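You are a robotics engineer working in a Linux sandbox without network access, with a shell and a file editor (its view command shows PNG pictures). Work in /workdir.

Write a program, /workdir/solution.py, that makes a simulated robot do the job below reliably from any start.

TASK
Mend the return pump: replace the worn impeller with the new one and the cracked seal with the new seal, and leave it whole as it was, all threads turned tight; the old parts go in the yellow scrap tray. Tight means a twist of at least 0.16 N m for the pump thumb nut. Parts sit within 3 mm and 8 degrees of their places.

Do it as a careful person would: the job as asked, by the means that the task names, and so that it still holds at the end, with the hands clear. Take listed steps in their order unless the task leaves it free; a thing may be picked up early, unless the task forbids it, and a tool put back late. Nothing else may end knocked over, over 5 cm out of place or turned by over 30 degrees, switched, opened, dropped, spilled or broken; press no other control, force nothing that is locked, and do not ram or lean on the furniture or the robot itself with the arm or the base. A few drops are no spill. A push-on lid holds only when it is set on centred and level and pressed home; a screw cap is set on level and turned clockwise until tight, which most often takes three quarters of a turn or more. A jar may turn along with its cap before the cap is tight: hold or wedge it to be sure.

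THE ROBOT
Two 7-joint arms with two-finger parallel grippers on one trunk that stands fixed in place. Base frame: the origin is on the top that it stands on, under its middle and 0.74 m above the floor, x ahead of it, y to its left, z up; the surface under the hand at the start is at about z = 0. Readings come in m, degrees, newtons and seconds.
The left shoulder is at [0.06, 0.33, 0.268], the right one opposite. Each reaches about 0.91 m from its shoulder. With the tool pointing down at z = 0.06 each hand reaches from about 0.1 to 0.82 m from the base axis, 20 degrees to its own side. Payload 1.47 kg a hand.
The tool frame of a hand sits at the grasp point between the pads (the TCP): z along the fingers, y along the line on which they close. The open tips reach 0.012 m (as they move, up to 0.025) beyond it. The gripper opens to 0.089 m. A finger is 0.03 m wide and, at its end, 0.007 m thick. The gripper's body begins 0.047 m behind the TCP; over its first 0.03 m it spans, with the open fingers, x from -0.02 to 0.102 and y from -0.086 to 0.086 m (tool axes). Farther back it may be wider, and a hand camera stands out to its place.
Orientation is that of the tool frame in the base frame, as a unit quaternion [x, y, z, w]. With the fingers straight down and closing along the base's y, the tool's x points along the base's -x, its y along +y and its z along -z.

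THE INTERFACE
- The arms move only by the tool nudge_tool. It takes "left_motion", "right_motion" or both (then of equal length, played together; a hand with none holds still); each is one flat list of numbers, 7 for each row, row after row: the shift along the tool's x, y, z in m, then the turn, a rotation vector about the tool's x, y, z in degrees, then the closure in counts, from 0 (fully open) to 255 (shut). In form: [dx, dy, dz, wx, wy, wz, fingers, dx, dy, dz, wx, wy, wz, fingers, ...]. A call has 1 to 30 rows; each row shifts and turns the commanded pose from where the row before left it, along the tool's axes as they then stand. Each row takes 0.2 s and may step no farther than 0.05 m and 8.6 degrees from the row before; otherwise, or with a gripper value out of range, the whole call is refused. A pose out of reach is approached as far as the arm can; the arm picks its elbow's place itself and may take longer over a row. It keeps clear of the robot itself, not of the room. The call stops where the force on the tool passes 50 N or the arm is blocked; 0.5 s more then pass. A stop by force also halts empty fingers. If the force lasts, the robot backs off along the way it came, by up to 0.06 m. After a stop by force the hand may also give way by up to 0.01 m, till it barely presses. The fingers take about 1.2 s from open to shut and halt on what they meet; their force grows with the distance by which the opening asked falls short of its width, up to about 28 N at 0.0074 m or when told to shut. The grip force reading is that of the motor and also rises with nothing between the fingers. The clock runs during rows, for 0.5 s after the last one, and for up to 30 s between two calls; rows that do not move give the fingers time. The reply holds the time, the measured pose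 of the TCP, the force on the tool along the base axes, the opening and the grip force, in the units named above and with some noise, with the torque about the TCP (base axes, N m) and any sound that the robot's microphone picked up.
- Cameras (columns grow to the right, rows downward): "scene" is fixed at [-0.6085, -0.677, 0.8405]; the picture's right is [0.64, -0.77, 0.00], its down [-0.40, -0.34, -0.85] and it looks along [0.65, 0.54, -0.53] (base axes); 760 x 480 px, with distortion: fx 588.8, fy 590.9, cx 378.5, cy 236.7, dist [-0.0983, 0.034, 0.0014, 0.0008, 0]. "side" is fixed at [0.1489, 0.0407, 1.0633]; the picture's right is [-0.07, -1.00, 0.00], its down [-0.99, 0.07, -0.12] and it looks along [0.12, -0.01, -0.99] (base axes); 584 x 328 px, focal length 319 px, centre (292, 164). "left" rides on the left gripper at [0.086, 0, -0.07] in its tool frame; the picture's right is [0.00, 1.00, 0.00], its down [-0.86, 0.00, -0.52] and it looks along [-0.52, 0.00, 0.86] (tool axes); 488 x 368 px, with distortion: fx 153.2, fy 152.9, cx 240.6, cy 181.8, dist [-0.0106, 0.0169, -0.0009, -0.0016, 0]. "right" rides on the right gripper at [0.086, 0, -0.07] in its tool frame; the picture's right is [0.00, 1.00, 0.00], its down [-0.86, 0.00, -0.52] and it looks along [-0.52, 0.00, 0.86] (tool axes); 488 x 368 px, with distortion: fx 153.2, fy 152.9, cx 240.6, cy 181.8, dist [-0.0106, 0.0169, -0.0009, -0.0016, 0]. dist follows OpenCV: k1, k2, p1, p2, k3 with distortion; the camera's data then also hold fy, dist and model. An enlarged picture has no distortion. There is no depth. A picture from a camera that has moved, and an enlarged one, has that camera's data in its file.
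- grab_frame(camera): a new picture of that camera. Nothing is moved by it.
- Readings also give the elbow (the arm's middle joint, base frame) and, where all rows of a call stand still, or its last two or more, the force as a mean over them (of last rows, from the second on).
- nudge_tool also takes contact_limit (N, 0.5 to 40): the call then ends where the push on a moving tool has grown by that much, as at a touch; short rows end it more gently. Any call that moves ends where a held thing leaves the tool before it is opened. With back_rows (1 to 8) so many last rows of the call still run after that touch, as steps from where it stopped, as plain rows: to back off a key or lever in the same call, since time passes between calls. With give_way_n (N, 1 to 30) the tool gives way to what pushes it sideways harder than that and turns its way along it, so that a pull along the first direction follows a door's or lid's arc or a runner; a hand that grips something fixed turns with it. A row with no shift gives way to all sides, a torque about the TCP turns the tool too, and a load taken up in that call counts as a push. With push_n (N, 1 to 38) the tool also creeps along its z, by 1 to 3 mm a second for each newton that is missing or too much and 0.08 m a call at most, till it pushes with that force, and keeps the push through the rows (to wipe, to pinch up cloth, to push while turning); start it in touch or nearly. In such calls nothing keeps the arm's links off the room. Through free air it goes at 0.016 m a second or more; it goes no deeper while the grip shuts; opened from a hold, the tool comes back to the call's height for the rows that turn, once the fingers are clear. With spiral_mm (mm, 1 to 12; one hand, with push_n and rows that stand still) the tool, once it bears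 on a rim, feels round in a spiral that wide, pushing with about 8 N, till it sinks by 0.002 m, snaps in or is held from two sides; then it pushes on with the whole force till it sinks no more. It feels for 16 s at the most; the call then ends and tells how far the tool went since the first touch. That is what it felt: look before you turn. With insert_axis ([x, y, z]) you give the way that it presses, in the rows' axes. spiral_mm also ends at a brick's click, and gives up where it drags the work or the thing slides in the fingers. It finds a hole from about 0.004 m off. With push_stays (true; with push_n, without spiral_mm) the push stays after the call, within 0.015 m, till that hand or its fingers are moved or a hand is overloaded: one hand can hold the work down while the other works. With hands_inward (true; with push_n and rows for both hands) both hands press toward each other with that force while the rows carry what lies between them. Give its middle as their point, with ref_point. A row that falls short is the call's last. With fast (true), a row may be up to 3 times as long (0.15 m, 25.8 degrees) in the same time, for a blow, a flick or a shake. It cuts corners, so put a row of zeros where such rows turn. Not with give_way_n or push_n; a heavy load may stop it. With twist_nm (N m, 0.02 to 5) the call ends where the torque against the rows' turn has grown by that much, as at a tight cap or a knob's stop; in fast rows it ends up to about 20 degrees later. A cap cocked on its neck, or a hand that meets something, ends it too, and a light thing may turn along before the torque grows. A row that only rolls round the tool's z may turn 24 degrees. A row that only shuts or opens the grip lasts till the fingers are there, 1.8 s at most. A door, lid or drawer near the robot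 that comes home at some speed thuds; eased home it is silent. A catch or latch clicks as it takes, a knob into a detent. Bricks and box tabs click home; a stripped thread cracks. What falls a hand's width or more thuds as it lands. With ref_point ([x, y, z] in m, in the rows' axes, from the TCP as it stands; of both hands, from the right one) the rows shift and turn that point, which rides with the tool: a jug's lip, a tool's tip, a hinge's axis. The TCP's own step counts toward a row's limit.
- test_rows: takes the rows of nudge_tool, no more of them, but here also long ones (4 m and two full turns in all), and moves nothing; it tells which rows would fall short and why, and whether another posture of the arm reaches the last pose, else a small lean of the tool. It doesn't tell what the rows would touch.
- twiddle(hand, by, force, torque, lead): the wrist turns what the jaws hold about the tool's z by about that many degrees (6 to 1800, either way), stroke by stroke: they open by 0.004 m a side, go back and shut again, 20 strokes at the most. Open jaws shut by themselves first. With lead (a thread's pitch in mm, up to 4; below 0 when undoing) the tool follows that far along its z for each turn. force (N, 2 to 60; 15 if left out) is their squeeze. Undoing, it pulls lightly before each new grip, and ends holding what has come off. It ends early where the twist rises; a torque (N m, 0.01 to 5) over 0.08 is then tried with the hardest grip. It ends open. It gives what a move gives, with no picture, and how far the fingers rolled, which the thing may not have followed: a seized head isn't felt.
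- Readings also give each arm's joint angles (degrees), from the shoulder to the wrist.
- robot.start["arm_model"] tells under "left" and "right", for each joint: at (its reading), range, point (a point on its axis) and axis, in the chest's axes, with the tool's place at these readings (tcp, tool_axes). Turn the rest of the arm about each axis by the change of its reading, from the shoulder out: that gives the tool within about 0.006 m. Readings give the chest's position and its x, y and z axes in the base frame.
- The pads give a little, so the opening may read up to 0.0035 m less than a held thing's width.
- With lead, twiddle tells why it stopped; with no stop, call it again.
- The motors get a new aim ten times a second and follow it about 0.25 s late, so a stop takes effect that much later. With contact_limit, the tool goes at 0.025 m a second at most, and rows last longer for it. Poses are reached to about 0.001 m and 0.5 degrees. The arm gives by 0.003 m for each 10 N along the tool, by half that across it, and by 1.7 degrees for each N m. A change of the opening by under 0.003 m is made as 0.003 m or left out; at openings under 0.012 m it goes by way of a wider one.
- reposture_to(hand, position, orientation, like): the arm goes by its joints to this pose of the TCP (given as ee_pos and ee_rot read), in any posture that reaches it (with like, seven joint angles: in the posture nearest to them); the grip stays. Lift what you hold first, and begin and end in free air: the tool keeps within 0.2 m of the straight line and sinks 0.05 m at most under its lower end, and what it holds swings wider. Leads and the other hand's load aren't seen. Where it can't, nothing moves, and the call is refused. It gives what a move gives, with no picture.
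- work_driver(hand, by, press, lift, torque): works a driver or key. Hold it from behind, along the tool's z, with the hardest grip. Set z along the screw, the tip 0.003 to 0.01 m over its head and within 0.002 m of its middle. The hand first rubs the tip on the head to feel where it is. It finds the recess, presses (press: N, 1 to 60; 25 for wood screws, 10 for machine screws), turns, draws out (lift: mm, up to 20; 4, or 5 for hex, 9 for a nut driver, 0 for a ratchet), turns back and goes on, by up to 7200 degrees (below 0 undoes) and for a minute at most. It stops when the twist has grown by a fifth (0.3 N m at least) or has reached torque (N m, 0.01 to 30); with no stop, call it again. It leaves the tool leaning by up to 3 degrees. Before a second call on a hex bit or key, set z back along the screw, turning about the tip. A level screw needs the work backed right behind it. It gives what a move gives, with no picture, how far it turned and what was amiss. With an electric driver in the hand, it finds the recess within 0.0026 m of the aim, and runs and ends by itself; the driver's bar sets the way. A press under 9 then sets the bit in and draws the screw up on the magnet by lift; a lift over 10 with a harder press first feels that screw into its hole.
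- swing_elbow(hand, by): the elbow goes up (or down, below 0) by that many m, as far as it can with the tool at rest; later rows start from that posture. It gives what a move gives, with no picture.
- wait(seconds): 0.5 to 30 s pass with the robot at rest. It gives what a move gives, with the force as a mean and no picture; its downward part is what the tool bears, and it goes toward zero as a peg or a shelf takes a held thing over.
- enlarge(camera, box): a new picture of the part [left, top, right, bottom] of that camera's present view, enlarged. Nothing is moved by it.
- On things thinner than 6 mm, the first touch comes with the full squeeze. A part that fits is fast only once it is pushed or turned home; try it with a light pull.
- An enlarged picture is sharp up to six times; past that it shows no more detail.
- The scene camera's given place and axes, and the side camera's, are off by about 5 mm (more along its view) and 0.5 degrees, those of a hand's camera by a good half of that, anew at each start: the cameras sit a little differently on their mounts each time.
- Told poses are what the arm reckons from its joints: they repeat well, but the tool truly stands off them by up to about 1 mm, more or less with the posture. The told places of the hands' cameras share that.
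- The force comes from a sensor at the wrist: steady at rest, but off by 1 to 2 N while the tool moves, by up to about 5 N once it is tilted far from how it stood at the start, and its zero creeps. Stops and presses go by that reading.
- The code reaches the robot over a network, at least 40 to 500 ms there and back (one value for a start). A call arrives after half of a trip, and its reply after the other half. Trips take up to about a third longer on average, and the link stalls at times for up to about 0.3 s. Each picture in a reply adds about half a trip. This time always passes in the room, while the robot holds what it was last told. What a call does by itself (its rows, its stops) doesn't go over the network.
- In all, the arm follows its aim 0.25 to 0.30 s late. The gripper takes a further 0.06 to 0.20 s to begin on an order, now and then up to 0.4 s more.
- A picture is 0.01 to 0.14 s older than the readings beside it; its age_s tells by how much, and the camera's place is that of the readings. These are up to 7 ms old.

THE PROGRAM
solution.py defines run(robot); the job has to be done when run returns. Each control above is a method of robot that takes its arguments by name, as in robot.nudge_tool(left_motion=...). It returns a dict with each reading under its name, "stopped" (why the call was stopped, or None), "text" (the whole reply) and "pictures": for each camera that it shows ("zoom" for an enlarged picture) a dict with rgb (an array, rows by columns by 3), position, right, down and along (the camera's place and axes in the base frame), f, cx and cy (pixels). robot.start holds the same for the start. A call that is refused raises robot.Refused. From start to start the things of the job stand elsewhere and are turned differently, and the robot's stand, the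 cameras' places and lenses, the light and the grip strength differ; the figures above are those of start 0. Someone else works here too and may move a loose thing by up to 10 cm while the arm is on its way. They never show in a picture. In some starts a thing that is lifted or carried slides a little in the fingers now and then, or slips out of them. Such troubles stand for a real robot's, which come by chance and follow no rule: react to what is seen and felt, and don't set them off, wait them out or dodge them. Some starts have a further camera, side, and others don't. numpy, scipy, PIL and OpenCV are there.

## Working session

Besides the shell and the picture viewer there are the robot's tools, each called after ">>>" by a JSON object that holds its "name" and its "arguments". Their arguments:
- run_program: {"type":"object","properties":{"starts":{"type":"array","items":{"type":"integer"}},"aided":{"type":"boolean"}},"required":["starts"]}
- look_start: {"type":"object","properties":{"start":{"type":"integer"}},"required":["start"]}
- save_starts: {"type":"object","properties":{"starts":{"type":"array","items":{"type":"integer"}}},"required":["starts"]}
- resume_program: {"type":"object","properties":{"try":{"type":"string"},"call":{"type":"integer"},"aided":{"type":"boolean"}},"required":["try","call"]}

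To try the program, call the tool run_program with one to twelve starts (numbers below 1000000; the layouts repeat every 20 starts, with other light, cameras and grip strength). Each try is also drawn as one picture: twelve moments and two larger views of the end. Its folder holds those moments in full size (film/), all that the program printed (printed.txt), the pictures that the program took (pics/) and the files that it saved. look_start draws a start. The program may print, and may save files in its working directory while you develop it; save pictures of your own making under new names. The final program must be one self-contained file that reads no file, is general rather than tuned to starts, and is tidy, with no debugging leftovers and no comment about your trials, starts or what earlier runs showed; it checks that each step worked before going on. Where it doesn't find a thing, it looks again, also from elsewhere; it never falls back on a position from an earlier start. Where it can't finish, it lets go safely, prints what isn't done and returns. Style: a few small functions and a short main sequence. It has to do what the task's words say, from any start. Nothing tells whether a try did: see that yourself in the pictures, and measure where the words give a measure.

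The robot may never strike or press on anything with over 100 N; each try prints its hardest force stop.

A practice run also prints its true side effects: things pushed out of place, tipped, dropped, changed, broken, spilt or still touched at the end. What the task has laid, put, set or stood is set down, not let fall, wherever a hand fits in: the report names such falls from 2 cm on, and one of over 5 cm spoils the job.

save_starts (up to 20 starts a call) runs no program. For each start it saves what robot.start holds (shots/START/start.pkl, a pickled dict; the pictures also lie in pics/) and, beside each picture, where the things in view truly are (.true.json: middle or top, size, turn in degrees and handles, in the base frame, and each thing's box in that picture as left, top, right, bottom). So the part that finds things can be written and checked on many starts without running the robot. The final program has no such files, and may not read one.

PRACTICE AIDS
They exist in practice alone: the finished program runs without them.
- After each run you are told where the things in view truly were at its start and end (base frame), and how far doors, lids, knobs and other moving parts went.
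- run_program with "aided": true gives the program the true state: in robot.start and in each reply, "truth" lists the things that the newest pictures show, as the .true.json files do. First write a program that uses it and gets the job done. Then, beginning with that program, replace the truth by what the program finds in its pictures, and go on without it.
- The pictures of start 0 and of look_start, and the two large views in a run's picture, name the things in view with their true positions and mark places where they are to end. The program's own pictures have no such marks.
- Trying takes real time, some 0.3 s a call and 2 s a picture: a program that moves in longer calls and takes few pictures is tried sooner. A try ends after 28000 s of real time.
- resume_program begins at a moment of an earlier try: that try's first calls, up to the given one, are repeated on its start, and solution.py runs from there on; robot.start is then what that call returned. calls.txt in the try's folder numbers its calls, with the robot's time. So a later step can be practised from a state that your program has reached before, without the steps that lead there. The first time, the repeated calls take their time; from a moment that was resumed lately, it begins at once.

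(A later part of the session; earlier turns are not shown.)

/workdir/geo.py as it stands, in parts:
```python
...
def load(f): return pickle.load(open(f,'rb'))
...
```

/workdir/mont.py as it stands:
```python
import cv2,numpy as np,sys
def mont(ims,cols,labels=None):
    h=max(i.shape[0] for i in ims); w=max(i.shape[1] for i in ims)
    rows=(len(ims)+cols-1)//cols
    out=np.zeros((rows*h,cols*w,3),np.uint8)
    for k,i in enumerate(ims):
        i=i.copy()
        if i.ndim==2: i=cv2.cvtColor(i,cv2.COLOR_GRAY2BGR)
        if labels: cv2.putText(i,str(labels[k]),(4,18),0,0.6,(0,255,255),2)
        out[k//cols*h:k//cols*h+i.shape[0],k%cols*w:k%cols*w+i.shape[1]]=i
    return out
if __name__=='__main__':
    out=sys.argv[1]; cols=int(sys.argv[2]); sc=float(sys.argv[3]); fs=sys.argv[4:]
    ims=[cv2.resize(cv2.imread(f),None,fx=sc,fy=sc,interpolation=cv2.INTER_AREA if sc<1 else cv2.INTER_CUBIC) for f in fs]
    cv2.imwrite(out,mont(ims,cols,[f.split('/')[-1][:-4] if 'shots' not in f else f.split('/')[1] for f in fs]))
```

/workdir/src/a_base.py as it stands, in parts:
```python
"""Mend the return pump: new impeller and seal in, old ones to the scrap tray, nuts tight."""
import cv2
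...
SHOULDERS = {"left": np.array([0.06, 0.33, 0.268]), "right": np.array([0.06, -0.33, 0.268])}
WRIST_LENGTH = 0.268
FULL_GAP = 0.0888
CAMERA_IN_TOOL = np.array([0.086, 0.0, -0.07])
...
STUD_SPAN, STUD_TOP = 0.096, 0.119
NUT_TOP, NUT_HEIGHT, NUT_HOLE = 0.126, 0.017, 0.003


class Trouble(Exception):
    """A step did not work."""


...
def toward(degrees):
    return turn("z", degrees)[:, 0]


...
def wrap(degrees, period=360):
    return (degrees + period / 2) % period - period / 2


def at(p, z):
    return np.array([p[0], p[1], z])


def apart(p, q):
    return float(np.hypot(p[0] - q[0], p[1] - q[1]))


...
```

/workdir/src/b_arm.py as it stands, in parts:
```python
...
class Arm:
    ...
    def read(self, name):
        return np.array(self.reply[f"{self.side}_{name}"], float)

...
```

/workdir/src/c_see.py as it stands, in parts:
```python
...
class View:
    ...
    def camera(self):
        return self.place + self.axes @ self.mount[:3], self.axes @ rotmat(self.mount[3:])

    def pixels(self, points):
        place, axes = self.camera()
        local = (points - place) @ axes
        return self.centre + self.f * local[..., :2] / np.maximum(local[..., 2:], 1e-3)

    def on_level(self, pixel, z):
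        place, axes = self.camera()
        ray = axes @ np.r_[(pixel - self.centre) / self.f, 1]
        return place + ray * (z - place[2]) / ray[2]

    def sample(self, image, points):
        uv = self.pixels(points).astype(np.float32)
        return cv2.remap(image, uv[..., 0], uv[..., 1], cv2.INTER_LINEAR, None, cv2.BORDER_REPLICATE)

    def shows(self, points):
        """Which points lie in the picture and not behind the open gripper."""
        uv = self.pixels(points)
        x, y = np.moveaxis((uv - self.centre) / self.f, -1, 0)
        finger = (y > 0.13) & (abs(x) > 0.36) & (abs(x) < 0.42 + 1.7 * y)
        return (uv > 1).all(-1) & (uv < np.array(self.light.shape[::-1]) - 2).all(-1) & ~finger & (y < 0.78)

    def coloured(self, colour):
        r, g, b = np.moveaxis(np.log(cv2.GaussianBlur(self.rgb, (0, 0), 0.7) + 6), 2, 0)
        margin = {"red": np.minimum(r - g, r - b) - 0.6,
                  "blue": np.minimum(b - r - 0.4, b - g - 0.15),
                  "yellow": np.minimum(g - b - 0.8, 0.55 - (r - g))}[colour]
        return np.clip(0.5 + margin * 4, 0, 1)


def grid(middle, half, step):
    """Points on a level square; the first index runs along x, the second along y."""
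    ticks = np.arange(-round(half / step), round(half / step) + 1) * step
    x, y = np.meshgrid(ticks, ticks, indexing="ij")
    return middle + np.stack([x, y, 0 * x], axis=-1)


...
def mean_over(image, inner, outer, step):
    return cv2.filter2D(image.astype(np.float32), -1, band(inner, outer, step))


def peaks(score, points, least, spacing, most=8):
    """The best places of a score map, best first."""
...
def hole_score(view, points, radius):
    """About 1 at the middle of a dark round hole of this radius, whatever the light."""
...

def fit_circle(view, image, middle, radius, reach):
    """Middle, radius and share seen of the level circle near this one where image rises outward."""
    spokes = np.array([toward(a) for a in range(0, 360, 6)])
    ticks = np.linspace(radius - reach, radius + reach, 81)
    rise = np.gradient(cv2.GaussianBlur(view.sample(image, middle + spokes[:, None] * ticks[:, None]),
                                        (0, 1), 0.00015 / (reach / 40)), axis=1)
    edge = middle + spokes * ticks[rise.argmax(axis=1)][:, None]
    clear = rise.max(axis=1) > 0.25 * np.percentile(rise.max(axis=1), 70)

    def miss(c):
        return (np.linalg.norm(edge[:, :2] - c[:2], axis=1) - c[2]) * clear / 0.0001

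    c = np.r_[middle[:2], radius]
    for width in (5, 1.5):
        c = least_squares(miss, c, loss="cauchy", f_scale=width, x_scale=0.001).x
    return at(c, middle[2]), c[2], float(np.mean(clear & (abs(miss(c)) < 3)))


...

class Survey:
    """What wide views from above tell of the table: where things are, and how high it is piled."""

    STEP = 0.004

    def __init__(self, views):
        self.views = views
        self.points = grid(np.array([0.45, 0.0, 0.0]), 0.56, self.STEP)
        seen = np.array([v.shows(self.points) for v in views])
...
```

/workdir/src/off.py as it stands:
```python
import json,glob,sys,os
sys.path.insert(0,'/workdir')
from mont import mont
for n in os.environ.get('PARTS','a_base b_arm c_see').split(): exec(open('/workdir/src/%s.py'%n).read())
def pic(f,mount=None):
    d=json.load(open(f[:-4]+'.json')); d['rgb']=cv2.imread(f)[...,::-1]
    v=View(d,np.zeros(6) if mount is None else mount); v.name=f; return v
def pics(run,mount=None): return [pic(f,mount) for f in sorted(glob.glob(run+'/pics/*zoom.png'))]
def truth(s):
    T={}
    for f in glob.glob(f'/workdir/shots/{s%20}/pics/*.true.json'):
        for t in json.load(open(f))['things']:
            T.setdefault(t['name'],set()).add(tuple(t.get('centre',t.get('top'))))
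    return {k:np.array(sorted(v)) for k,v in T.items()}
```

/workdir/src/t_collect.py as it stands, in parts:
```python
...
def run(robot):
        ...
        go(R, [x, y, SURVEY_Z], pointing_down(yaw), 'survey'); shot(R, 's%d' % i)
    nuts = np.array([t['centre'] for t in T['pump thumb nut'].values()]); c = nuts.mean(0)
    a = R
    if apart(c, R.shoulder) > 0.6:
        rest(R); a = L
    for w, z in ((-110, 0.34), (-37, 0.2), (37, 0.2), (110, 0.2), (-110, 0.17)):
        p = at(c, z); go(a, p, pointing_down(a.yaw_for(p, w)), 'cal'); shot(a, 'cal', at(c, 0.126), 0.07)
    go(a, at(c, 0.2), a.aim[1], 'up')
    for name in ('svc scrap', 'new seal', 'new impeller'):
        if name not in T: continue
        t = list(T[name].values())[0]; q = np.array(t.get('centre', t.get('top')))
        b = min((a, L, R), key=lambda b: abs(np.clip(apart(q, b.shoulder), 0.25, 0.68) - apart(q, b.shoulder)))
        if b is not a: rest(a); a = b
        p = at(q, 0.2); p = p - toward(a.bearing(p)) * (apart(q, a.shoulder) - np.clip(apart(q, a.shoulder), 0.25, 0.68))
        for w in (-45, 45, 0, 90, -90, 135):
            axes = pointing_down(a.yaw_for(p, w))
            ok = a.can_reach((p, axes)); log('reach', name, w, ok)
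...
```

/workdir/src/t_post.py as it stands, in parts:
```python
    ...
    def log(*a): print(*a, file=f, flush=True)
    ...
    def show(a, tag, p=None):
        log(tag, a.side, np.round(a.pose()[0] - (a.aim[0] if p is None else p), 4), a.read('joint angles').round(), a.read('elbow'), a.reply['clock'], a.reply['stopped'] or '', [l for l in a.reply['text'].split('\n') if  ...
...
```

```bash
cd /workdir; for r in 008 009 010; do echo == $r; grep -v "T new\|T pump\|T svc" runs/${r}_start0/log.txt | sed 's/ M \[[^]]*\]//; s/ q \[[^]]*\]//' | cut -c1-150 | head -24; done; for r in 012 013 014 015; do echo == $r; grep -v "T new\|T pump\|T svc" runs/${r}_start0/log.txt | sed 's/ M \[[^]]*\]//; s/ q \[[^]]*\]//' | cut -c1-150 | head -14; done
```

```text
== 008
fingers 0.0660 r [0.2089, -0.0295, 0.2008] yaw 0 F [0.1, -0.3, -0.5] gap 0.0657 0.0 t 303.6 
move [ 0.21 -0.03  0.14] r [0.211, -0.0305, 0.1393] yaw -90 F [0.4, -0.4, -0.2] gap 0.0657 0.0 t 306.6 
move [ 0.21  -0.03   0.106] r [0.2095, -0.03, 0.1062] yaw -90 F [0.4, -0.1, -0.3] gap 0.0657 0.0 t 307.4 
move [ 0.21 -0.03  0.09] r [0.2098, -0.0304, 0.0979] yaw -90 F [-0.2, -0.6, 0.4] gap 0.0657 0.1 t 309.3 ["right joints allow a turn about the tool's z
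move [ 0.21   -0.03    0.1015] r [0.2096, -0.0305, 0.1009] yaw -90 F [0.0, -0.5, -0.6] gap 0.0657 0.0 t 310.1 
fingers 0.0570 r [0.2095, -0.0304, 0.1009] yaw -90 F [0.0, -0.5, -0.5] gap 0.0567 0.1 t 311.4 
   T cracked seal [0.21, -0.03, 0.081] [0.054, 0.054, 0.005] -90.0 0 [0.078, 0.083]
fingers 0.0530 r [0.21, -0.0304, 0.1017] yaw -90 F [1.7, -1.2, -1.4] gap 0.054 3.2 t 312.8 
   T cracked seal [0.21, -0.03, 0.081] [0.054, 0.054, 0.005] -90.0 0 [0.078, 0.083]
fingers 0.0500 r [0.2097, -0.0299, 0.1018] yaw -90 F [0.8, -0.6, -0.4] gap 0.054 12.0 t 313.9 
   T cracked seal [0.21, -0.03, 0.081] [0.054, 0.054, 0.005] -90.0 0 [0.078, 0.083]
move [ 0.2097 -0.0301  0.1044] r [0.2101, -0.0299, 0.1045] yaw -90 F [0.3, -0.6, -0.7] gap 0.0492 0.8 t 314.9 ["right joints allow a turn about the to
   T cracked seal [0.21, -0.03, 0.082] [0.054, 0.054, 0.005] -90.0 1 [0.079, 0.085]
move [ 0.2101 -0.0299  0.1075] r [0.2102, -0.03, 0.1078] yaw -90 F [0.4, -0.6, -0.4] gap 0.0489 0.1 t 315.7 
   T cracked seal [0.21, -0.03, 0.082] [0.054, 0.054, 0.005] -90.0 0 [0.079, 0.084]
move [ 0.2101 -0.0299  0.1106] r [0.2102, -0.03, 0.1107] yaw -90 F [0.1, -0.3, -0.5] gap 0.0489 0.0 t 316.5 
   T cracked seal [0.21, -0.03, 0.082] [0.054, 0.054, 0.005] -90.0 0 [0.079, 0.084]
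move [ 0.2102 -0.03    0.1407] r [0.2098, -0.0308, 0.1407] yaw -90 F [0.1, -0.4, -0.4] gap 0.0489 0.0 t 317.3 
   T cracked seal [0.21, -0.03, 0.082] [0.054, 0.054, 0.005] -90.0 0 [0.079, 0.084]
fingers 0.0460 r [0.2101, -0.0307, 0.1408] yaw -90 F [0.4, -0.7, -0.7] gap 0.0456 0.1 t 318.7 
   T cracked seal [0.21, -0.03, 0.082] [0.054, 0.054, 0.005] -90.0 0 [0.079, 0.084]
move [ 0.21 -0.03  0.2 ] r [0.2096, -0.0298, 0.2004] yaw -90 F [0.3, -0.1, -0.3] gap 0.0456 0.0 t 319.8 
move [0.165 0.225 0.2  ] r [0.1649, 0.2265, 0.2002] yaw -90 F [0.4, -0.1, -0.5] gap 0.0456 0.0 t 321.8 
move [0.165 0.225 0.06 ] r [0.1646, 0.2244, 0.0608] yaw -90 F [0.2, -0.8, -0.8] gap 0.0456 0.0 t 324.0 
== 009
fingers 0.0600 r [0.2089, -0.0295, 0.2006] yaw 0 F [0.2, -0.5, -0.3] gap 0.0597 0.0 t 303.2 
move [ 0.21 -0.03  0.14] r [0.2107, -0.0303, 0.1392] yaw -90 F [0.4, -0.3, -0.1] gap 0.0597 0.0 t 306.2 
move [ 0.21  -0.03   0.106] r [0.21, -0.0306, 0.1064] yaw -90 F [0.3, -1.1, -0.4] gap 0.0597 0.0 t 307.0 
move [ 0.21 -0.03  0.09] r [0.2101, -0.031, 0.0993] yaw -90 F [0.6, -0.7, 0.0] gap 0.0597 0.2 t 308.7 ["right joints allow a turn about the tool's z o
move [ 0.2101 -0.031   0.1006] r [0.2099, -0.0308, 0.1003] yaw -90 F [0.6, -0.4, -0.3] gap 0.0597 0.1 t 309.5 
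fingers 0.0000 r [0.2098, -0.0307, 0.1007] yaw -90 F [0.4, -0.6, -0.1] gap 0.054 27.2 t 311.4 
   T cracked seal [0.21, -0.03, 0.081] [0.054, 0.054, 0.005] -90.0 0 [0.078, 0.083]
move [ 0.2099 -0.0308  0.1016] r [0.2101, -0.0301, 0.1033] yaw -90 F [1.3, -0.6, 0.1] gap 0.0432 0.1 t 313.0 
   T cracked seal [0.207, -0.041, 0.101] [0.054, 0.054, 0.005] -79.0 57 [0.068, 0.135]
move [ 0.2101 -0.0301  0.1043] r [0.21, -0.03, 0.1025] yaw -90 F [-0.8, -1.2, 1.6] gap 0.0408 27.6 t 313.8 ["right joints allow a turn about the tool'
   T cracked seal [0.21, -0.049, 0.095] [0.054, 0.054, 0.005] -109.0 37 [0.07, 0.12]
move [ 0.21   -0.03    0.1035] r [0.21, -0.0299, 0.1026] yaw -90 F [0.9, 1.1, -3.3] gap 0.0405 27.4 t 314.6 
   T cracked seal [0.21, -0.049, 0.094] [0.054, 0.054, 0.005] -110.0 34 [0.071, 0.118]
move [ 0.21   -0.03    0.1045] r [0.2101, -0.0299, 0.1027] yaw -90 F [1.4, 1.6, -5.5] gap 0.0405 27.1 t 315.4 
   T cracked seal [0.21, -0.048, 0.094] [0.054, 0.054, 0.005] -109.0 34 [0.071, 0.118]
move [ 0.21   -0.03    0.1055] r [0.2103, -0.0295, 0.1061] yaw -90 F [-2.1, -0.5, 0.2] gap 0.0345 4.0 t 316.2 
   T cracked seal [0.211, -0.049, 0.099] [0.054, 0.054, 0.005] -105.0 48 [0.069, 0.129]
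move [ 0.21   -0.03    0.1065] r [0.2104, -0.0299, 0.1067] yaw -90 F [0.5, -0.3, -0.1] gap 0.0051 13.0 t 317.1 ["right joints allow a turn about the t
   T cracked seal [0.211, -0.043, 0.107] [0.054, 0.054, 0.005] -90.0 89 [0.074, 0.14]
move [ 0.2104 -0.0299  0.1077] r [0.2104, -0.03, 0.1075] yaw -90 F [0.2, -0.4, -0.2] gap 0.0051 26.5 t 318.0 
   T cracked seal [0.21, -0.043, 0.108] [0.054, 0.054, 0.005] -90.0 89 [0.075, 0.141]
move [ 0.2104 -0.0299  0.1376] r [0.2102, -0.0299, 0.1365] yaw -90 F [0.1, -0.5, -0.6] gap 0.0051 26.8 t 319.6 
   T cracked seal [0.211, -0.043, 0.137] [0.054, 0.054, 0.005] -90.0 90 [0.104, 0.17]
move [ 0.21 -0.03  0.2 ] r [0.2096, -0.0303, 0.1996] yaw -90 F [0.5, -0.3, -0.6] gap 0.0051 26.8 t 320.8 
== 010
move [ 0.273 -0.354  0.2  ] r [0.2729, -0.3549, 0.2004] yaw 0 F [0.3, -0.5, -0.8] gap 0.0597 0.1 t 304.8 
fingers 0.0660 r [0.2729, -0.3547, 0.2004] yaw 0 F [0.1, -0.3, -0.5] gap 0.0657 0.1 t 306.0 
move [ 0.273 -0.354  0.08 ] r [0.2729, -0.3548, 0.0804] yaw -78 F [-0.2, -0.2, -0.9] gap 0.0657 0.1 t 308.6 
move [ 0.273 -0.354  0.037] r [0.2736, -0.3545, 0.0374] yaw -78 F [0.4, -0.2, -0.3] gap 0.0657 0.1 t 309.6 
fingers 0.0530 r [0.2736, -0.3548, 0.0373] yaw -78 F [-0.1, -0.3, -0.2] gap 0.0528 0.7 t 310.8 
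move [ 0.2734 -0.3544  0.0472] r [0.2735, -0.3545, 0.0475] yaw -78 F [0.2, -0.3, -0.2] gap 0.0531 1.3 t 311.6 
move [ 0.2734 -0.3545  0.0373] r [0.2735, -0.3549, 0.0372] yaw -78 F [0.8, -0.2, -0.3] gap 0.0528 0.4 t 312.5 
fingers 0.0620 r [0.2734, -0.3548, 0.0371] yaw -78 F [0.6, -0.6, -0.4] gap 0.0621 0.0 t 313.5 
fingers 0.0520 r [0.2734, -0.3548, 0.0371] yaw -78 F [0.5, -0.7, -0.6] gap 0.0525 0.9 t 314.5 
move [ 0.2734 -0.3547  0.0472] r [0.2734, -0.3548, 0.0478] yaw -78 F [0.3, -0.7, -1.0] gap 0.0525 0.7 t 315.3 
move [ 0.2734 -0.3548  0.0374] r [0.2733, -0.3548, 0.0375] yaw -78 F [0.3, -0.6, -0.3] gap 0.0519 0.0 t 316.2 
fingers 0.0620 r [0.2733, -0.3548, 0.0374] yaw -78 F [0.2, -0.4, -0.1] gap 0.0621 0.0 t 317.4 
fingers 0.0510 r [0.2733, -0.3548, 0.0374] yaw -78 F [0.3, -0.6, -0.4] gap 0.0513 0.2 t 318.6 
move [ 0.2733 -0.3548  0.0474] r [0.273, -0.3548, 0.0474] yaw -78 F [0.1, -0.7, -0.7] gap 0.0516 0.7 t 319.4 
move [ 0.2732 -0.3548  0.0374] r [0.2734, -0.3549, 0.0373] yaw -78 F [-0.2, -0.4, -0.2] gap 0.0513 0.1 t 320.3 
fingers 0.0620 r [0.2732, -0.3549, 0.0373] yaw -78 F [0.4, -0.6, -0.4] gap 0.0621 0.1 t 321.3 
fingers 0.0490 r [0.2732, -0.3549, 0.0374] yaw -78 F [0.3, -0.8, -0.5] gap 0.0495 0.7 t 322.5 
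move [ 0.2732 -0.3549  0.0474] r [0.2737, -0.3545, 0.0478] yaw -78 F [0.1, -0.5, -0.5] gap 0.0495 0.4 t 323.3 
move [ 0.2734 -0.3547  0.0375] r [0.2733, -0.3545, 0.0378] yaw -78 F [0.3, -0.5, 0.0] gap 0.0492 0.1 t 324.2 
fingers 0.0620 r [0.2732, -0.3545, 0.0375] yaw -78 F [0.2, -0.6, -0.2] gap 0.0621 0.1 t 325.4 
fingers 0.0450 r [0.2732, -0.3545, 0.0376] yaw -78 F [0.3, -0.5, -0.1] gap 0.0459 0.7 t 326.6 
move [ 0.2733 -0.3545  0.0476] r [0.2734, -0.3546, 0.0473] yaw -78 F [-0.1, -0.4, -0.4] gap 0.0447 0.0 t 327.4 
move [ 0.2733 -0.3546  0.0375] r [0.2746, -0.3546, 0.0448] yaw -78 F [-2.1, -0.2, 21.0] gap 0.0471 5.1 t 328.4 
fingers 0.0620 r [0.2747, -0.3546, 0.0455] yaw -78 F [0.2, -0.7, -0.4] gap 0.0624 0.1 t 330.5 
== 012
fingers 0.0600 r [0.2089, -0.0295, 0.2006] yaw 0 F [0.2, -0.5, -0.3] gap 0.0597 0.0 t 303.2 
move [ 0.2096 -0.0303  0.14  ] r [0.2103, -0.031, 0.1391] yaw -90 F [0.3, -0.4, -0.3] gap 0.0597 0.0 t 306.2 
move [ 0.2096 -0.0303  0.104 ] r [0.2102, -0.0308, 0.1046] yaw -90 F [0.6, -0.8, -0.3] gap 0.0597 0.0 t 307.0 
move [ 0.2096 -0.0303  0.09  ] r [0.2093, -0.0304, 0.0991] yaw -90 F [-0.1, -0.9, 0.7] gap 0.0597 0.1 t 308.6 ["right joints allow a turn about the to
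move [ 0.2093 -0.0304  0.1003] r [0.2091, -0.0305, 0.1001] yaw -90 F [0.0, -0.7, -0.5] gap 0.0597 0.1 t 309.4 
fingers 0.0000 r [0.2098, -0.0303, 0.1007] yaw -90 F [0.3, -0.6, -0.3] gap 0.054 27.5 t 311.3 
move [ 0.2095 -0.0304  0.1454] r [0.2096, -0.03, 0.1457] yaw -90 F [0.1, -0.3, -0.2] gap 0.0201 1.7 t 312.2 ["right joints allow a turn about the tool
   T cracked seal [0.209, -0.03, 0.081] [0.054, 0.054, 0.005] -90.0 1 [0.078, 0.084]
move [ 0.25 -0.1   0.2 ] r [0.25, -0.1004, 0.2] yaw -90 F [0.2, -0.4, -0.3] gap 0.0 22.4 t 313.5 
== 013
fingers 0.0600 r [0.2089, -0.0295, 0.2006] yaw 0 F [0.2, -0.5, -0.3] gap 0.0597 0.0 t 303.2 
move [ 0.2094 -0.0305  0.14  ] r [0.2098, -0.0309, 0.1393] yaw -90 F [0.4, -0.2, -0.2] gap 0.0597 0.0 t 306.2 
move [ 0.2094 -0.0305  0.104 ] r [0.2098, -0.0323, 0.1031] yaw -90 F [0.1, -1.1, -0.8] gap 0.0597 0.0 t 307.0 
move [ 0.2094 -0.0305  0.09  ] r [0.2102, -0.031, 0.0993] yaw -90 F [0.2, -0.5, 0.3] gap 0.0597 0.1 t 308.4 ["right joints allow a turn about the tool
move [ 0.2102 -0.031   0.1005] r [0.2093, -0.03, 0.1002] yaw -90 F [0.0, 0.0, -0.4] gap 0.0597 0.0 t 309.2 
fingers 0.0000 r [0.2096, -0.0306, 0.1005] yaw -90 F [0.0, -0.3, -0.2] gap 0.054 27.2 t 311.2 
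move [ 0.2094 -0.0302  0.1453] r [0.2096, -0.0306, 0.146] yaw -90 F [-0.1, -0.4, -0.1] gap 0.0159 1.7 t 312.1 ["right joints allow a turn about the to
   T cracked seal [0.209, -0.03, 0.081] [0.054, 0.054, 0.005] -90.0 2 [0.078, 0.085]
move [ 0.25 -0.1   0.2 ] r [0.2499, -0.1006, 0.1992] yaw -90 F [0.1, -0.6, -0.3] gap 0.0 22.8 t 313.4 
== 014
fingers 0.0600 r [0.2089, -0.0295, 0.2006] yaw 0 F [0.2, -0.5, -0.3] gap 0.0597 0.0 t 303.2 
move [ 0.2095 -0.0306  0.14  ] r [0.2098, -0.0309, 0.1393] yaw -90 F [0.4, -0.2, -0.2] gap 0.0597 0.0 t 306.2 
move [ 0.2095 -0.0306  0.104 ] r [0.2107, -0.0315, 0.1034] yaw -90 F [0.3, -1.0, -0.9] gap 0.0597 0.0 t 307.0 
move [ 0.2095 -0.0306  0.09  ] r [0.2096, -0.0313, 0.0992] yaw -90 F [-0.1, -0.3, 0.6] gap 0.0597 0.2 t 308.4 ["right joints allow a turn about the to
move [ 0.2096 -0.0313  0.1004] r [0.2094, -0.0312, 0.1001] yaw -90 F [0.0, -0.3, -0.4] gap 0.0597 0.0 t 309.2 
fingers 0.0000 r [0.2095, -0.0311, 0.1006] yaw -90 F [0.0, -0.1, -0.4] gap 0.054 27.2 t 311.2 
move [ 0.2095 -0.0312  0.1454] r [0.2098, -0.0308, 0.1064] yaw -90 F [-3.0, -0.9, 4.2] gap 0.0237 3.3 t 312.0 ["right joints allow a turn about the to
   T cracked seal [0.209, 0.215, 0.031] [0.054, 0.054, 0.005] 83.0 71 [-0.005, 0.068]
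move [ 0.25 -0.1   0.2 ] r [0.2496, -0.1006, 0.1978] yaw -90 F [0.0, -0.4, -0.1] gap 0.0 22.8 t 313.5 ["right joints allow a turn about the tool's z o
== 015
fingers 0.0180 r [0.2089, -0.0295, 0.2007] yaw 0 F [0.2, -0.4, -0.7] gap 0.0177 0.0 t 304.0 
move [ 0.231 -0.03   0.14 ] r [0.2315, -0.0302, 0.139] yaw -90 F [0.4, -0.9, -0.5] gap 0.0177 0.0 t 307.0 
move [ 0.231  -0.03    0.1143] r [0.2311, -0.0309, 0.1149] yaw -90 F [-0.2, -0.3, 0.1] gap 0.0177 0.0 t 307.8 
fingers 0.0180 r [0.2309, -0.0309, 0.115] yaw -90 F [0.3, -0.1, -0.2] gap 0.0177 0.0 t 308.6 
move [ 0.231  -0.03    0.1003] r [0.2314, -0.0301, 0.1063] yaw -90 F [0.2, -0.9, -0.2] gap 0.018 0.5 t 310.6 ["right joints allow a turn about the too
move [ 0.2314 -0.0301  0.1033] r [0.2317, -0.0299, 0.1062] yaw -90 F [-0.8, -4.2, 7.4] gap 0.018 0.6 t 311.3 
fingers 0.0000 r [0.2311, -0.0293, 0.1064] yaw -90 F [-2.3, -1.9, 7.3] gap 0.0105 28.2 t 312.5 
move [ 0.2314 -0.0301  0.1143] r [0.2311, -0.0301, 0.1133] yaw -90 F [0.3, -0.4, 0.0] gap 0.0 21.8 t 313.5 ["right joints allow a turn about the tool'
move [ 0.2341 -0.03    0.1141] r [0.2341, -0.0297, 0.1142] yaw -90 F [-0.2, -0.6, -0.2] gap 0.018 0.1 t 314.9 
fingers 0.0180 r [0.2341, -0.0297, 0.1142] yaw -90 F [-0.2, -0.5, -0.3] gap 0.018 0.1 t 315.7 
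move [ 0.2341 -0.03    0.1001] r [0.234, -0.0295, 0.1048] yaw -90 F [0.0, -0.3, 0.0] gap 0.018 0.0 t 317.7 ["right joints allow a turn about the tool'
fingers 0.0000 r [0.2337, -0.0295, 0.105] yaw -90 F [-1.5, -0.5, 0.4] gap 0.0117 27.8 t 318.9 
move [ 0.234  -0.0295  0.1128] r [0.2343, -0.0299, 0.1123] yaw -90 F [0.1, -0.6, -0.7] gap 0.0111 28.3 t 320.1 
move [ 0.2341 -0.0297  0.1026] r [0.234, -0.0297, 0.1055] yaw -90 F [0.0, -0.6, -0.5] gap 0.0111 27.9 t 321.9 ["right joints allow a turn about the to
```

```bash
cd /workdir; grep -l twiddle runs/0*_start0/calls.txt; for r in 003 004 005 018 019; do echo == $r; grep twiddle runs/${r}_start0/calls.txt | cut -c1-200 | head -8; grep -i "stroke\|^tw" runs/${r}_start0/log.txt | cut -c1-420 | head -8; done; ls runs/022_start1 runs/022_start1/pics | head -40 | tr '\n' ' '; head -5 runs/022_start1/calls.txt | cut -c1-200
```

```text
runs/003_start0/calls.txt
runs/004_start0/calls.txt
runs/017_start0/calls.txt
runs/018_start0/calls.txt
== 003
58 107.4 s twiddle
== 004
41 115.2 s twiddle
43 177.4 s twiddle
45 239.7 s twiddle
47 258.7 s twiddle
== 005
== 018
259 419.3 s twiddle
261 483.3 s twiddle
== 019
runs/022_start1: calls.txt film film.png log.txt pics printed.txt solution.py truth.json  runs/022_start1/pics: 000_left.json 000_left.png 000_right.json 000_right.png 000_scene.json 000_scene.png 000_side.json 000_side.png 004_zoom.json 004_zoom.png 008_zoom.json 008_zoom.png 011_zoom.json 011_zoom.png 013_zoom.json 013_zoom.png 015_zoom.json 015_zoom.png 018_zoom.json 018_zoom.png 021_zoom.json 021_zoom.png 023_zoom.json 023_zoom.png 026_zoom.json 026_zoom.png 030_zoom.json 030_zoom.png 034_zoom.json 1 6.2 s nudge_tool
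2 9.1 s nudge_tool
3 9.2 s enlarge
4 15.8 s nudge_tool
5 19.4 s nudge_toolgrep: runs/003_start0/log.txt: No such file or directory
grep: runs/004_start0/log.txt: No such file or directory
grep: runs/005_start0/log.txt: No such file or directory
```

```bash
cd /workdir; grep -n twiddle runs/00[34]_start0/solution.py; for r in 003 004; do echo == $r; tail -14 runs/${r}_start0/printed.txt | cut -c1-330; done; grep -i "stroke\|^tw\|rolled" runs/018_start0/log.txt | cut -c1-500 | head
```

```text
runs/003_start0/solution.py:86:    o=r.call('twiddle',hand=h,by=-360,force=30,lead=-1); print(o['text']); r.truth('nut')
runs/004_start0/solution.py:87:        o=r.call('twiddle',hand=h,by=-720,force=30,lead=-1); print(extra(o),o['stopped'],o['clock'],o[h+'_ee_pos'],o[h+'_ee_rot'],o[h+'_finger_gap']); r.truth('nut')
== 003
right_mean force: [0.2, -0.62, -0.27]
right_moment: [0.08, 0.01, 0.0]
right_finger_gap: 0.036
right_grasp_force: 0.0
right_joint angles: [69.7, -28.5, -10.5, 158.8, -7.1, 49.7, -25.1]
right_elbow: [0.0359, -0.422, 0.55]
chest position: [-0.0002, -0.0001, 0.2678]
chest axes: [[1.0, 0.0, 0.0], [0.0, 1.0, 0.0], [0.0, 0.0, 1.0]]
fingers rolled: -360.0
strokes: 4
   T {'name': 'pump thumb nut', 'centre': [0.21, 0.018, 0.118], 'size': [0.025, 0.024, 0.017], 'yaw': -90.0, 'tilt': 0, 'foot_top_z': [0.109, 0.126]}
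   T {'name': 'pump thumb nut', 'centre': [0.21, -0.078, 0.119], 'size': [0.025, 0.024, 0.017], 'yaw': -90.0, 'tilt': 0, 'foot_top_z': [0.11, 0.127]}
   T {'name': 'pump thumb nut', 'centre': [0.21, 0.018, 0.118], 'size': [0.025, 0.024, 0.017], 'yaw': -90.0, 'tilt': 0, 'foot_top_z': [0.109, 0.126]}
   T {'name': 'pump thumb nut', 'centre': [0.21, -0.078, 0.119], 'size': [0.025, 0.024, 0.017], 'yaw': -90.0, 'tilt': 0, 'foot_top_z': [0.11, 0.127]}
== 004
   T {'name': 'pump thumb nut', 'centre': [0.21, 0.018, 0.118], 'size': [0.025, 0.024, 0.017], 'yaw': -90.0, 'tilt': 0, 'foot_top_z': [0.109, 0.126]}
   T {'name': 'pump thumb nut', 'centre': [0.21, -0.078, 0.12], 'size': [0.025, 0.024, 0.017], 'yaw': -89.0, 'tilt': 0, 'foot_top_z': [0.111, 0.128]}
['fingers rolled: -720.0', 'strokes: 5'] None 177.4 [0.2098, -0.0782, 0.1408] [-0.003, 1.0, 0.004, 0.009] 0.0375
   T {'name': 'pump thumb nut', 'centre': [0.21, 0.018, 0.118], 'size': [0.025, 0.024, 0.017], 'yaw': -90.0, 'tilt': 0, 'foot_top_z': [0.109, 0.126]}
   T {'name': 'pump thumb nut', 'centre': [0.21, -0.078, 0.122], 'size': [0.025, 0.024, 0.017], 'yaw': -90.0, 'tilt': 0, 'foot_top_z': [0.113, 0.13]}
['fingers rolled: -720.0', 'strokes: 5'] None 239.7 [0.2104, -0.0783, 0.1425] [-0.011, 1.0, 0.01, 0.012] 0.0375
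   T {'name': 'pump thumb nut', 'centre': [0.21, 0.018, 0.118], 'size': [0.025, 0.024, 0.017], 'yaw': -90.0, 'tilt': 0, 'foot_top_z': [0.109, 0.126]}
   T {'name': 'pump thumb nut', 'centre': [0.21, -0.078, 0.124], 'size': [0.025, 0.024, 0.017], 'yaw': -89.0, 'tilt': 0, 'foot_top_z': [0.115, 0.132]}
['fingers rolled: -260.0', 'strokes: 2', 'stopped: it has come off its thread and is still held'] it has come off its thread and is still held 258.7 [0.2098, -0.0781, 0.1488] [-0.651, 0.759, 0.0, 0.013] 0.0249
   T {'name': 'pump thumb nut', 'centre': [0.21, 0.018, 0.118], 'size': [0.025, 0.024, 0.017], 'yaw': -90.0, 'tilt': 0, 'foot_top_z': [0.109, 0.126]}
   T {'name': 'pump thumb nut', 'centre': [0.21, -0.078, 0.13], 'size': [0.025, 0.024, 0.017], 'yaw': 171.0, 'tilt': 3, 'foot_top_z': [0.12, 0.139]}
right -> [ 0.2098 -0.0781  0.1788] got [0.2096, -0.0784, 0.1782] F [0.2, -0.2, -0.5] gap 0.0396 q [111.6, -49.8, -47.0, 153.7, -37.9, 68.7, -169.4] t 260.2
   T {'name': 'pump thumb nut', 'centre': [0.21, 0.018, 0.118], 'size': [0.025, 0.024, 0.017], 'yaw': -90.0, 'tilt': 0, 'foot_top_z': [0.109, 0.126]}
   T {'name': 'pump thumb nut', 'centre': [0.21, -0.078, 0.124], 'size': [0.025, 0.024, 0.017], 'yaw': 171.0, 'tilt': 0, 'foot_top_z': [0.115, 0.132]}
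```

```bash
cd /workdir; python3 - <<'E'
s=open('src/a_base.py').read()
s=s.replace('''WRIST_LENGTH = 0.268
''','''WRIST_LENGTH, NEAREST, FARTHEST = 0.268, 0.24, 0.715
''')
s=s.replace('''NUT_TOP, NUT_HEIGHT, NUT_HOLE = 0.126, 0.017, 0.003
''','''NUT_TOP, NUT_HEIGHT, NUT_HOLE = 0.126, 0.017, 0.003
EAR_TOP, EAR_HEIGHT, EAR_HOLE = 0.109, 0.026, 0.00375
IMPELLER_TOP, IMPELLER_HEIGHT = 0.096, 0.052
SEAL_SEAT, SEAL_RADIUS = 0.0805, 0.024
TRAY_HALF, TRAY_FLOOR, TRAY_RIM = np.array([0.08, 0.05]), 0.004, 0.03
''')
open('src/a_base.py','w').write(s)
s=open('src/c_see.py').read()
i=s.index('def fit_circle'); 
s=s[:i]+'''SPOKES = np.array([toward(angle) for angle in range(0, 360, 6)])


def circle_through(points, clear, middle, radius):
    """Middle and radius of the level circle through the clear points, and the share that fits."""
    def miss(c):
        return (np.linalg.norm(points[:, :2] - c[:2], axis=1) - c[2]) * clear / 0.0001

    c = np.r_[middle[:2], radius]
    for width in (5, 1.5):
        c = least_squares(miss, c, loss="cauchy", f_scale=width, x_scale=0.001).x
    return at(c, middle[2]), c[2], float(np.mean(clear & (abs(miss(c)) < 3)))


def fit_circle(view, middle, radius, reach):
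    """The level circle near this one where it gets lighter outward."""
    ticks = np.linspace(radius - reach, radius + reach, 81)
    light = view.sample(view.light, middle + SPOKES[:, None] * ticks[:, None])
    rise = np.gradient(cv2.GaussianBlur(light, (0, 1), 0.00015 / (reach / 40)), axis=1)
    clear = rise.max(axis=1) > 0.25 * np.percentile(rise.max(axis=1), 70)
    return circle_through(middle + SPOKES * ticks[rise.argmax(axis=1)][:, None], clear, middle, radius)


def find_holes(view, middle, half, radius):
    """Middles of the dark round holes of this radius on the level of middle, nearest first."""
    points = grid(middle, half, 0.0004)
    found = []
    for guess in peaks(hole_score(view, points, radius) * view.covers(points), points, 0.45, 0.01):
        centre, size, share = fit_circle(view, guess, radius, 0.0012)
        if share > 0.55 and abs(size / radius - 1) < 0.2:
            found.append(centre)
    return sorted(found, key=lambda p: apart(p, middle))


def find_hole_pair(view, middle, half, radius):
    """Two holes as far apart as the studs, or None."""
    holes = find_holes(view, middle, half, radius)
    pairs = [(p, q) for i, p in enumerate(holes) for q in holes[:i] if abs(apart(p, q) / STUD_SPAN - 1) < 0.08]
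    return np.array(min(pairs, key=lambda pair: apart(sum(pair) / 2, middle))) if pairs else None


def patch_near(view, colour, middle, half, inner, outer, least):
    """Where a ring or disc near middle has most of this colour, or None."""
    points = grid(middle, half + outer, 0.001)
    mask = view.sample(view.coloured(colour), points) * view.covers(points)
    return next(iter(peaks(mean_over(mask, inner, outer, 0.001), points, least, outer, 1)), None)


def see_seal(view, guess, half):
    """The middle of the red ring; its size tells its height."""
    middle = patch_near(view, "red", guess, half, 0.02, 0.028, 0.25)
    ticks, red = np.linspace(0.012, 0.036, 97), view.coloured("red")
    for _ in range(3):
        if middle is None:
            return None
        runs = view.sample(red, middle + SPOKES[:, None] * ticks[:, None])
        width = runs.sum(axis=1) * (ticks[1] - ticks[0])
        line = middle + SPOKES * (runs @ ticks / (runs.sum(axis=1) + 1e-6))[:, None]
        middle, radius, share = circle_through(line, (width > 0.005) & (width < 0.012), middle, SEAL_RADIUS)
        middle = view.rescaled(middle, SEAL_RADIUS / radius) if 0.015 < radius < 0.035 else None
    return middle if share > 0.4 else None


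def fit_star(view, guess, half):
    """The hub of an impeller's eight vanes on the level of guess, and how clearly they show."""
    step = 0.0004
    points = grid(guess, half + 0.02, step)
    light = cv2.GaussianBlur(view.sample(np.log(view.rgb.max(axis=2) + 8), points), (0, 0), 1)
    x, y, _ = np.moveaxis(grid(np.zeros(3), 0.018, step), -1, 0)
    size, scores = np.hypot(x, y), []
    for phase in range(0, 45, 3):
        off = size * np.sin(np.radians(wrap(np.degrees(np.arctan2(y, x)) - phase, 45))) / 0.0012
        ridge = (1 - off ** 2) * np.exp(-off ** 2 / 2)
        inside = (size > 0.006) & (size < 0.017)
        kernel = (ridge - ridge[inside].mean()) * inside
        scores.append(cv2.filter2D(light, -1, (kernel / abs(kernel).sum()).astype(np.float32)))
    score = np.max(scores, axis=0) * (np.linalg.norm(points - guess, axis=-1) < half)
    weight = np.maximum(score - 0.9 * score.max(), 0)
    return np.tensordot(weight, points, 2) / (weight.sum() + 1e-12), float(score.max())


def see_tray(view, guess, half):
    """The middle of the yellow tray's rim and the heading of its long side."""
    points = grid(at(guess, TRAY_RIM), half + 0.1, 0.001)
    mask = (view.sample(view.coloured("yellow"), points) * view.covers(points) > 0.5).astype(np.uint8)
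    outlines = cv2.findContours(cv2.morphologyEx(mask, cv2.MORPH_OPEN, np.ones((3, 3))),
                                cv2.RETR_EXTERNAL, cv2.CHAIN_APPROX_NONE)[0]
    if not outlines:
        return None
    (j, i), sides, angle = cv2.minAreaRect(max(outlines, key=cv2.contourArea))
    if np.abs(np.sort(sides)[::-1] * 0.001 - 2 * TRAY_HALF).max() > 0.02:
        return None
    return points[0, 0] + 0.001 * np.array([i, j, 0]), (90 if sides[0] > sides[1] else 0) - angle


'''+s[s.index('class Survey'):]
s=s.replace('''    def shows(self, points):
        """Which points lie in the picture and not behind the open gripper."""
        uv = self.pixels(points)
        x, y = np.moveaxis((uv - self.centre) / self.f, -1, 0)
        finger = (y > 0.13) & (abs(x) > 0.36) & (abs(x) < 0.42 + 1.7 * y)
        return (uv > 1).all(-1) & (uv < np.array(self.light.shape[::-1]) - 2).all(-1) & ~finger & (y < 0.78)
''','''    def rescaled(self, p, ratio):
        """Where a thing seen at p is, if it is truly ratio times as large."""
        return self.camera()[0] + (p - self.camera()[0]) * ratio

    def covers(self, points):
        uv = self.pixels(points)
        return (uv > 1).all(-1) & (uv < np.array(self.light.shape[::-1]) - 2).all(-1)

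    def shows(self, points):
        """Which points lie in the picture and not behind the open gripper."""
        x, y = np.moveaxis((self.pixels(points) - self.centre) / self.f, -1, 0)
        finger = (y > 0.13) & (abs(x) > 0.36) & (abs(x) < 0.42 + 1.7 * y)
        return self.covers(points) & ~finger & (y < 0.78)
''')
open('src/c_see.py','w').write(s)
E
cat > /tmp/t3.py <<'E'
exec(open('/workdir/src/off.py').read())
import time
def calib(s):
    m=np.zeros(6); V=pics(f'/workdir/runs/022_start{s}',m); N=truth(s)['pump thumb nut'].copy(); N[:,2]=NUT_TOP; c=N.mean(0); obs=[]
    for v in V[4:9]:
        p=find_hole_pair(v,c,0.08,NUT_HOLE)
        if apart(p[0],N[0])>0.03: p=p[::-1]
        obs.append((v,v.pixels(p)))
    def res(x):
        m[:]=x[:6]; P=x[6:].reshape(2,2)
        return np.r_[np.ravel([[v.on_level(u,NUT_TOP)[:2]-q for u,q in zip(uv,P)] for v,uv in obs])/0.0002, x[:3]/0.003, x[3:6]/0.005, (apart(*P)-STUD_SPAN)/0.0001]
    res(least_squares(res,np.r_[np.zeros(6),N[:,:2].ravel()],x_scale=0.001).x); return V
for s in [0,1,2,3,5,6,7,8,9,13,33]:
    V=calib(s); T=truth(s); o='%2d '%s; TT=json.load(open(f'/workdir/runs/022_start{s}/truth.json'))
    for v in V[9:]:
        r=see_tray(v,T['svc scrap'][0]+[.01,.01,0],0.1)
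        if r is not None: o+=' tray %s %.1f'%(((r[0]-T['svc scrap'][0])[:2]*1e3).round(1),wrap(r[1]-TT['svc scrap'][0]['yaw'],180))
        r=see_seal(v,at(T['new seal'][0]+[.01,.01,0],0.01),0.1)
        if r is not None: o+=' seal %s'%((r-T['new seal'][0])*1e3).round(1)
        g=patch_near(v,'blue',at(T['new impeller'][0],0.045),0.05,0,0.018,0.3)
        if g is not None and v.f>600:
            t=time.time(); r,sc=fit_star(v,at(g,0.052),0.012); o+=' imp %s %.3f %.1fs'%(((r-T['new impeller'][0])[:2]*1e3).round(1),sc,time.time()-t)
    print(o)
E
python3 /tmp/t3.py
```

```text
 0  tray [-0.2  0.7] 0.0 seal [ 0.2 -1.1 -0.2] imp [ 0.7 -0.4] 0.248 0.0s
 1  tray [-1.   1.5] -0.3 seal [-1.   1.3 -0.6] imp [-1.1  0.9] 0.251 0.0s
 2  tray [-0.1  1.8] 0.9
 3  tray [-0.1 -1.4] 0.1 seal [-3.9  0.1 -2.3] imp [-2.7  0.2] 0.250 0.0s
 5  tray [-0.2  2.4] -0.6 seal [-1.5 -4.  -0. ] imp [-2.1 -3.9] 0.260 0.0s
 6  tray [-0.1  1.6] 0.2 seal [-1.4  0.  -1.1] imp [-0.4  0.4] 0.288 0.0s
 7  tray [0.9 1.3] 0.3 seal [ 5.4 -4.5  8.7] imp [ 2.4 -2.1] 0.276 0.0s
 8  tray [-0.9 -0.6] -1.0 seal [ 0.8  3.7 -9.9] imp [-1.  -0.3] 0.282 0.0s
 9  tray [-1.  -0.1] -0.2 seal [-4.3 -1.  -2.1] imp [-3.4 -0.7] 0.235 0.0s
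13  tray [-0.9  0.3] -0.2 seal [-1.2 -0.5 -0.4] imp [ 7.2 -6. ] 0.083 0.0s
33  tray [-0. -1.] -0.1 seal [-0.2 -1.2 -0.5] imp [ 7.4 -6.8] 0.084 0.0s
```

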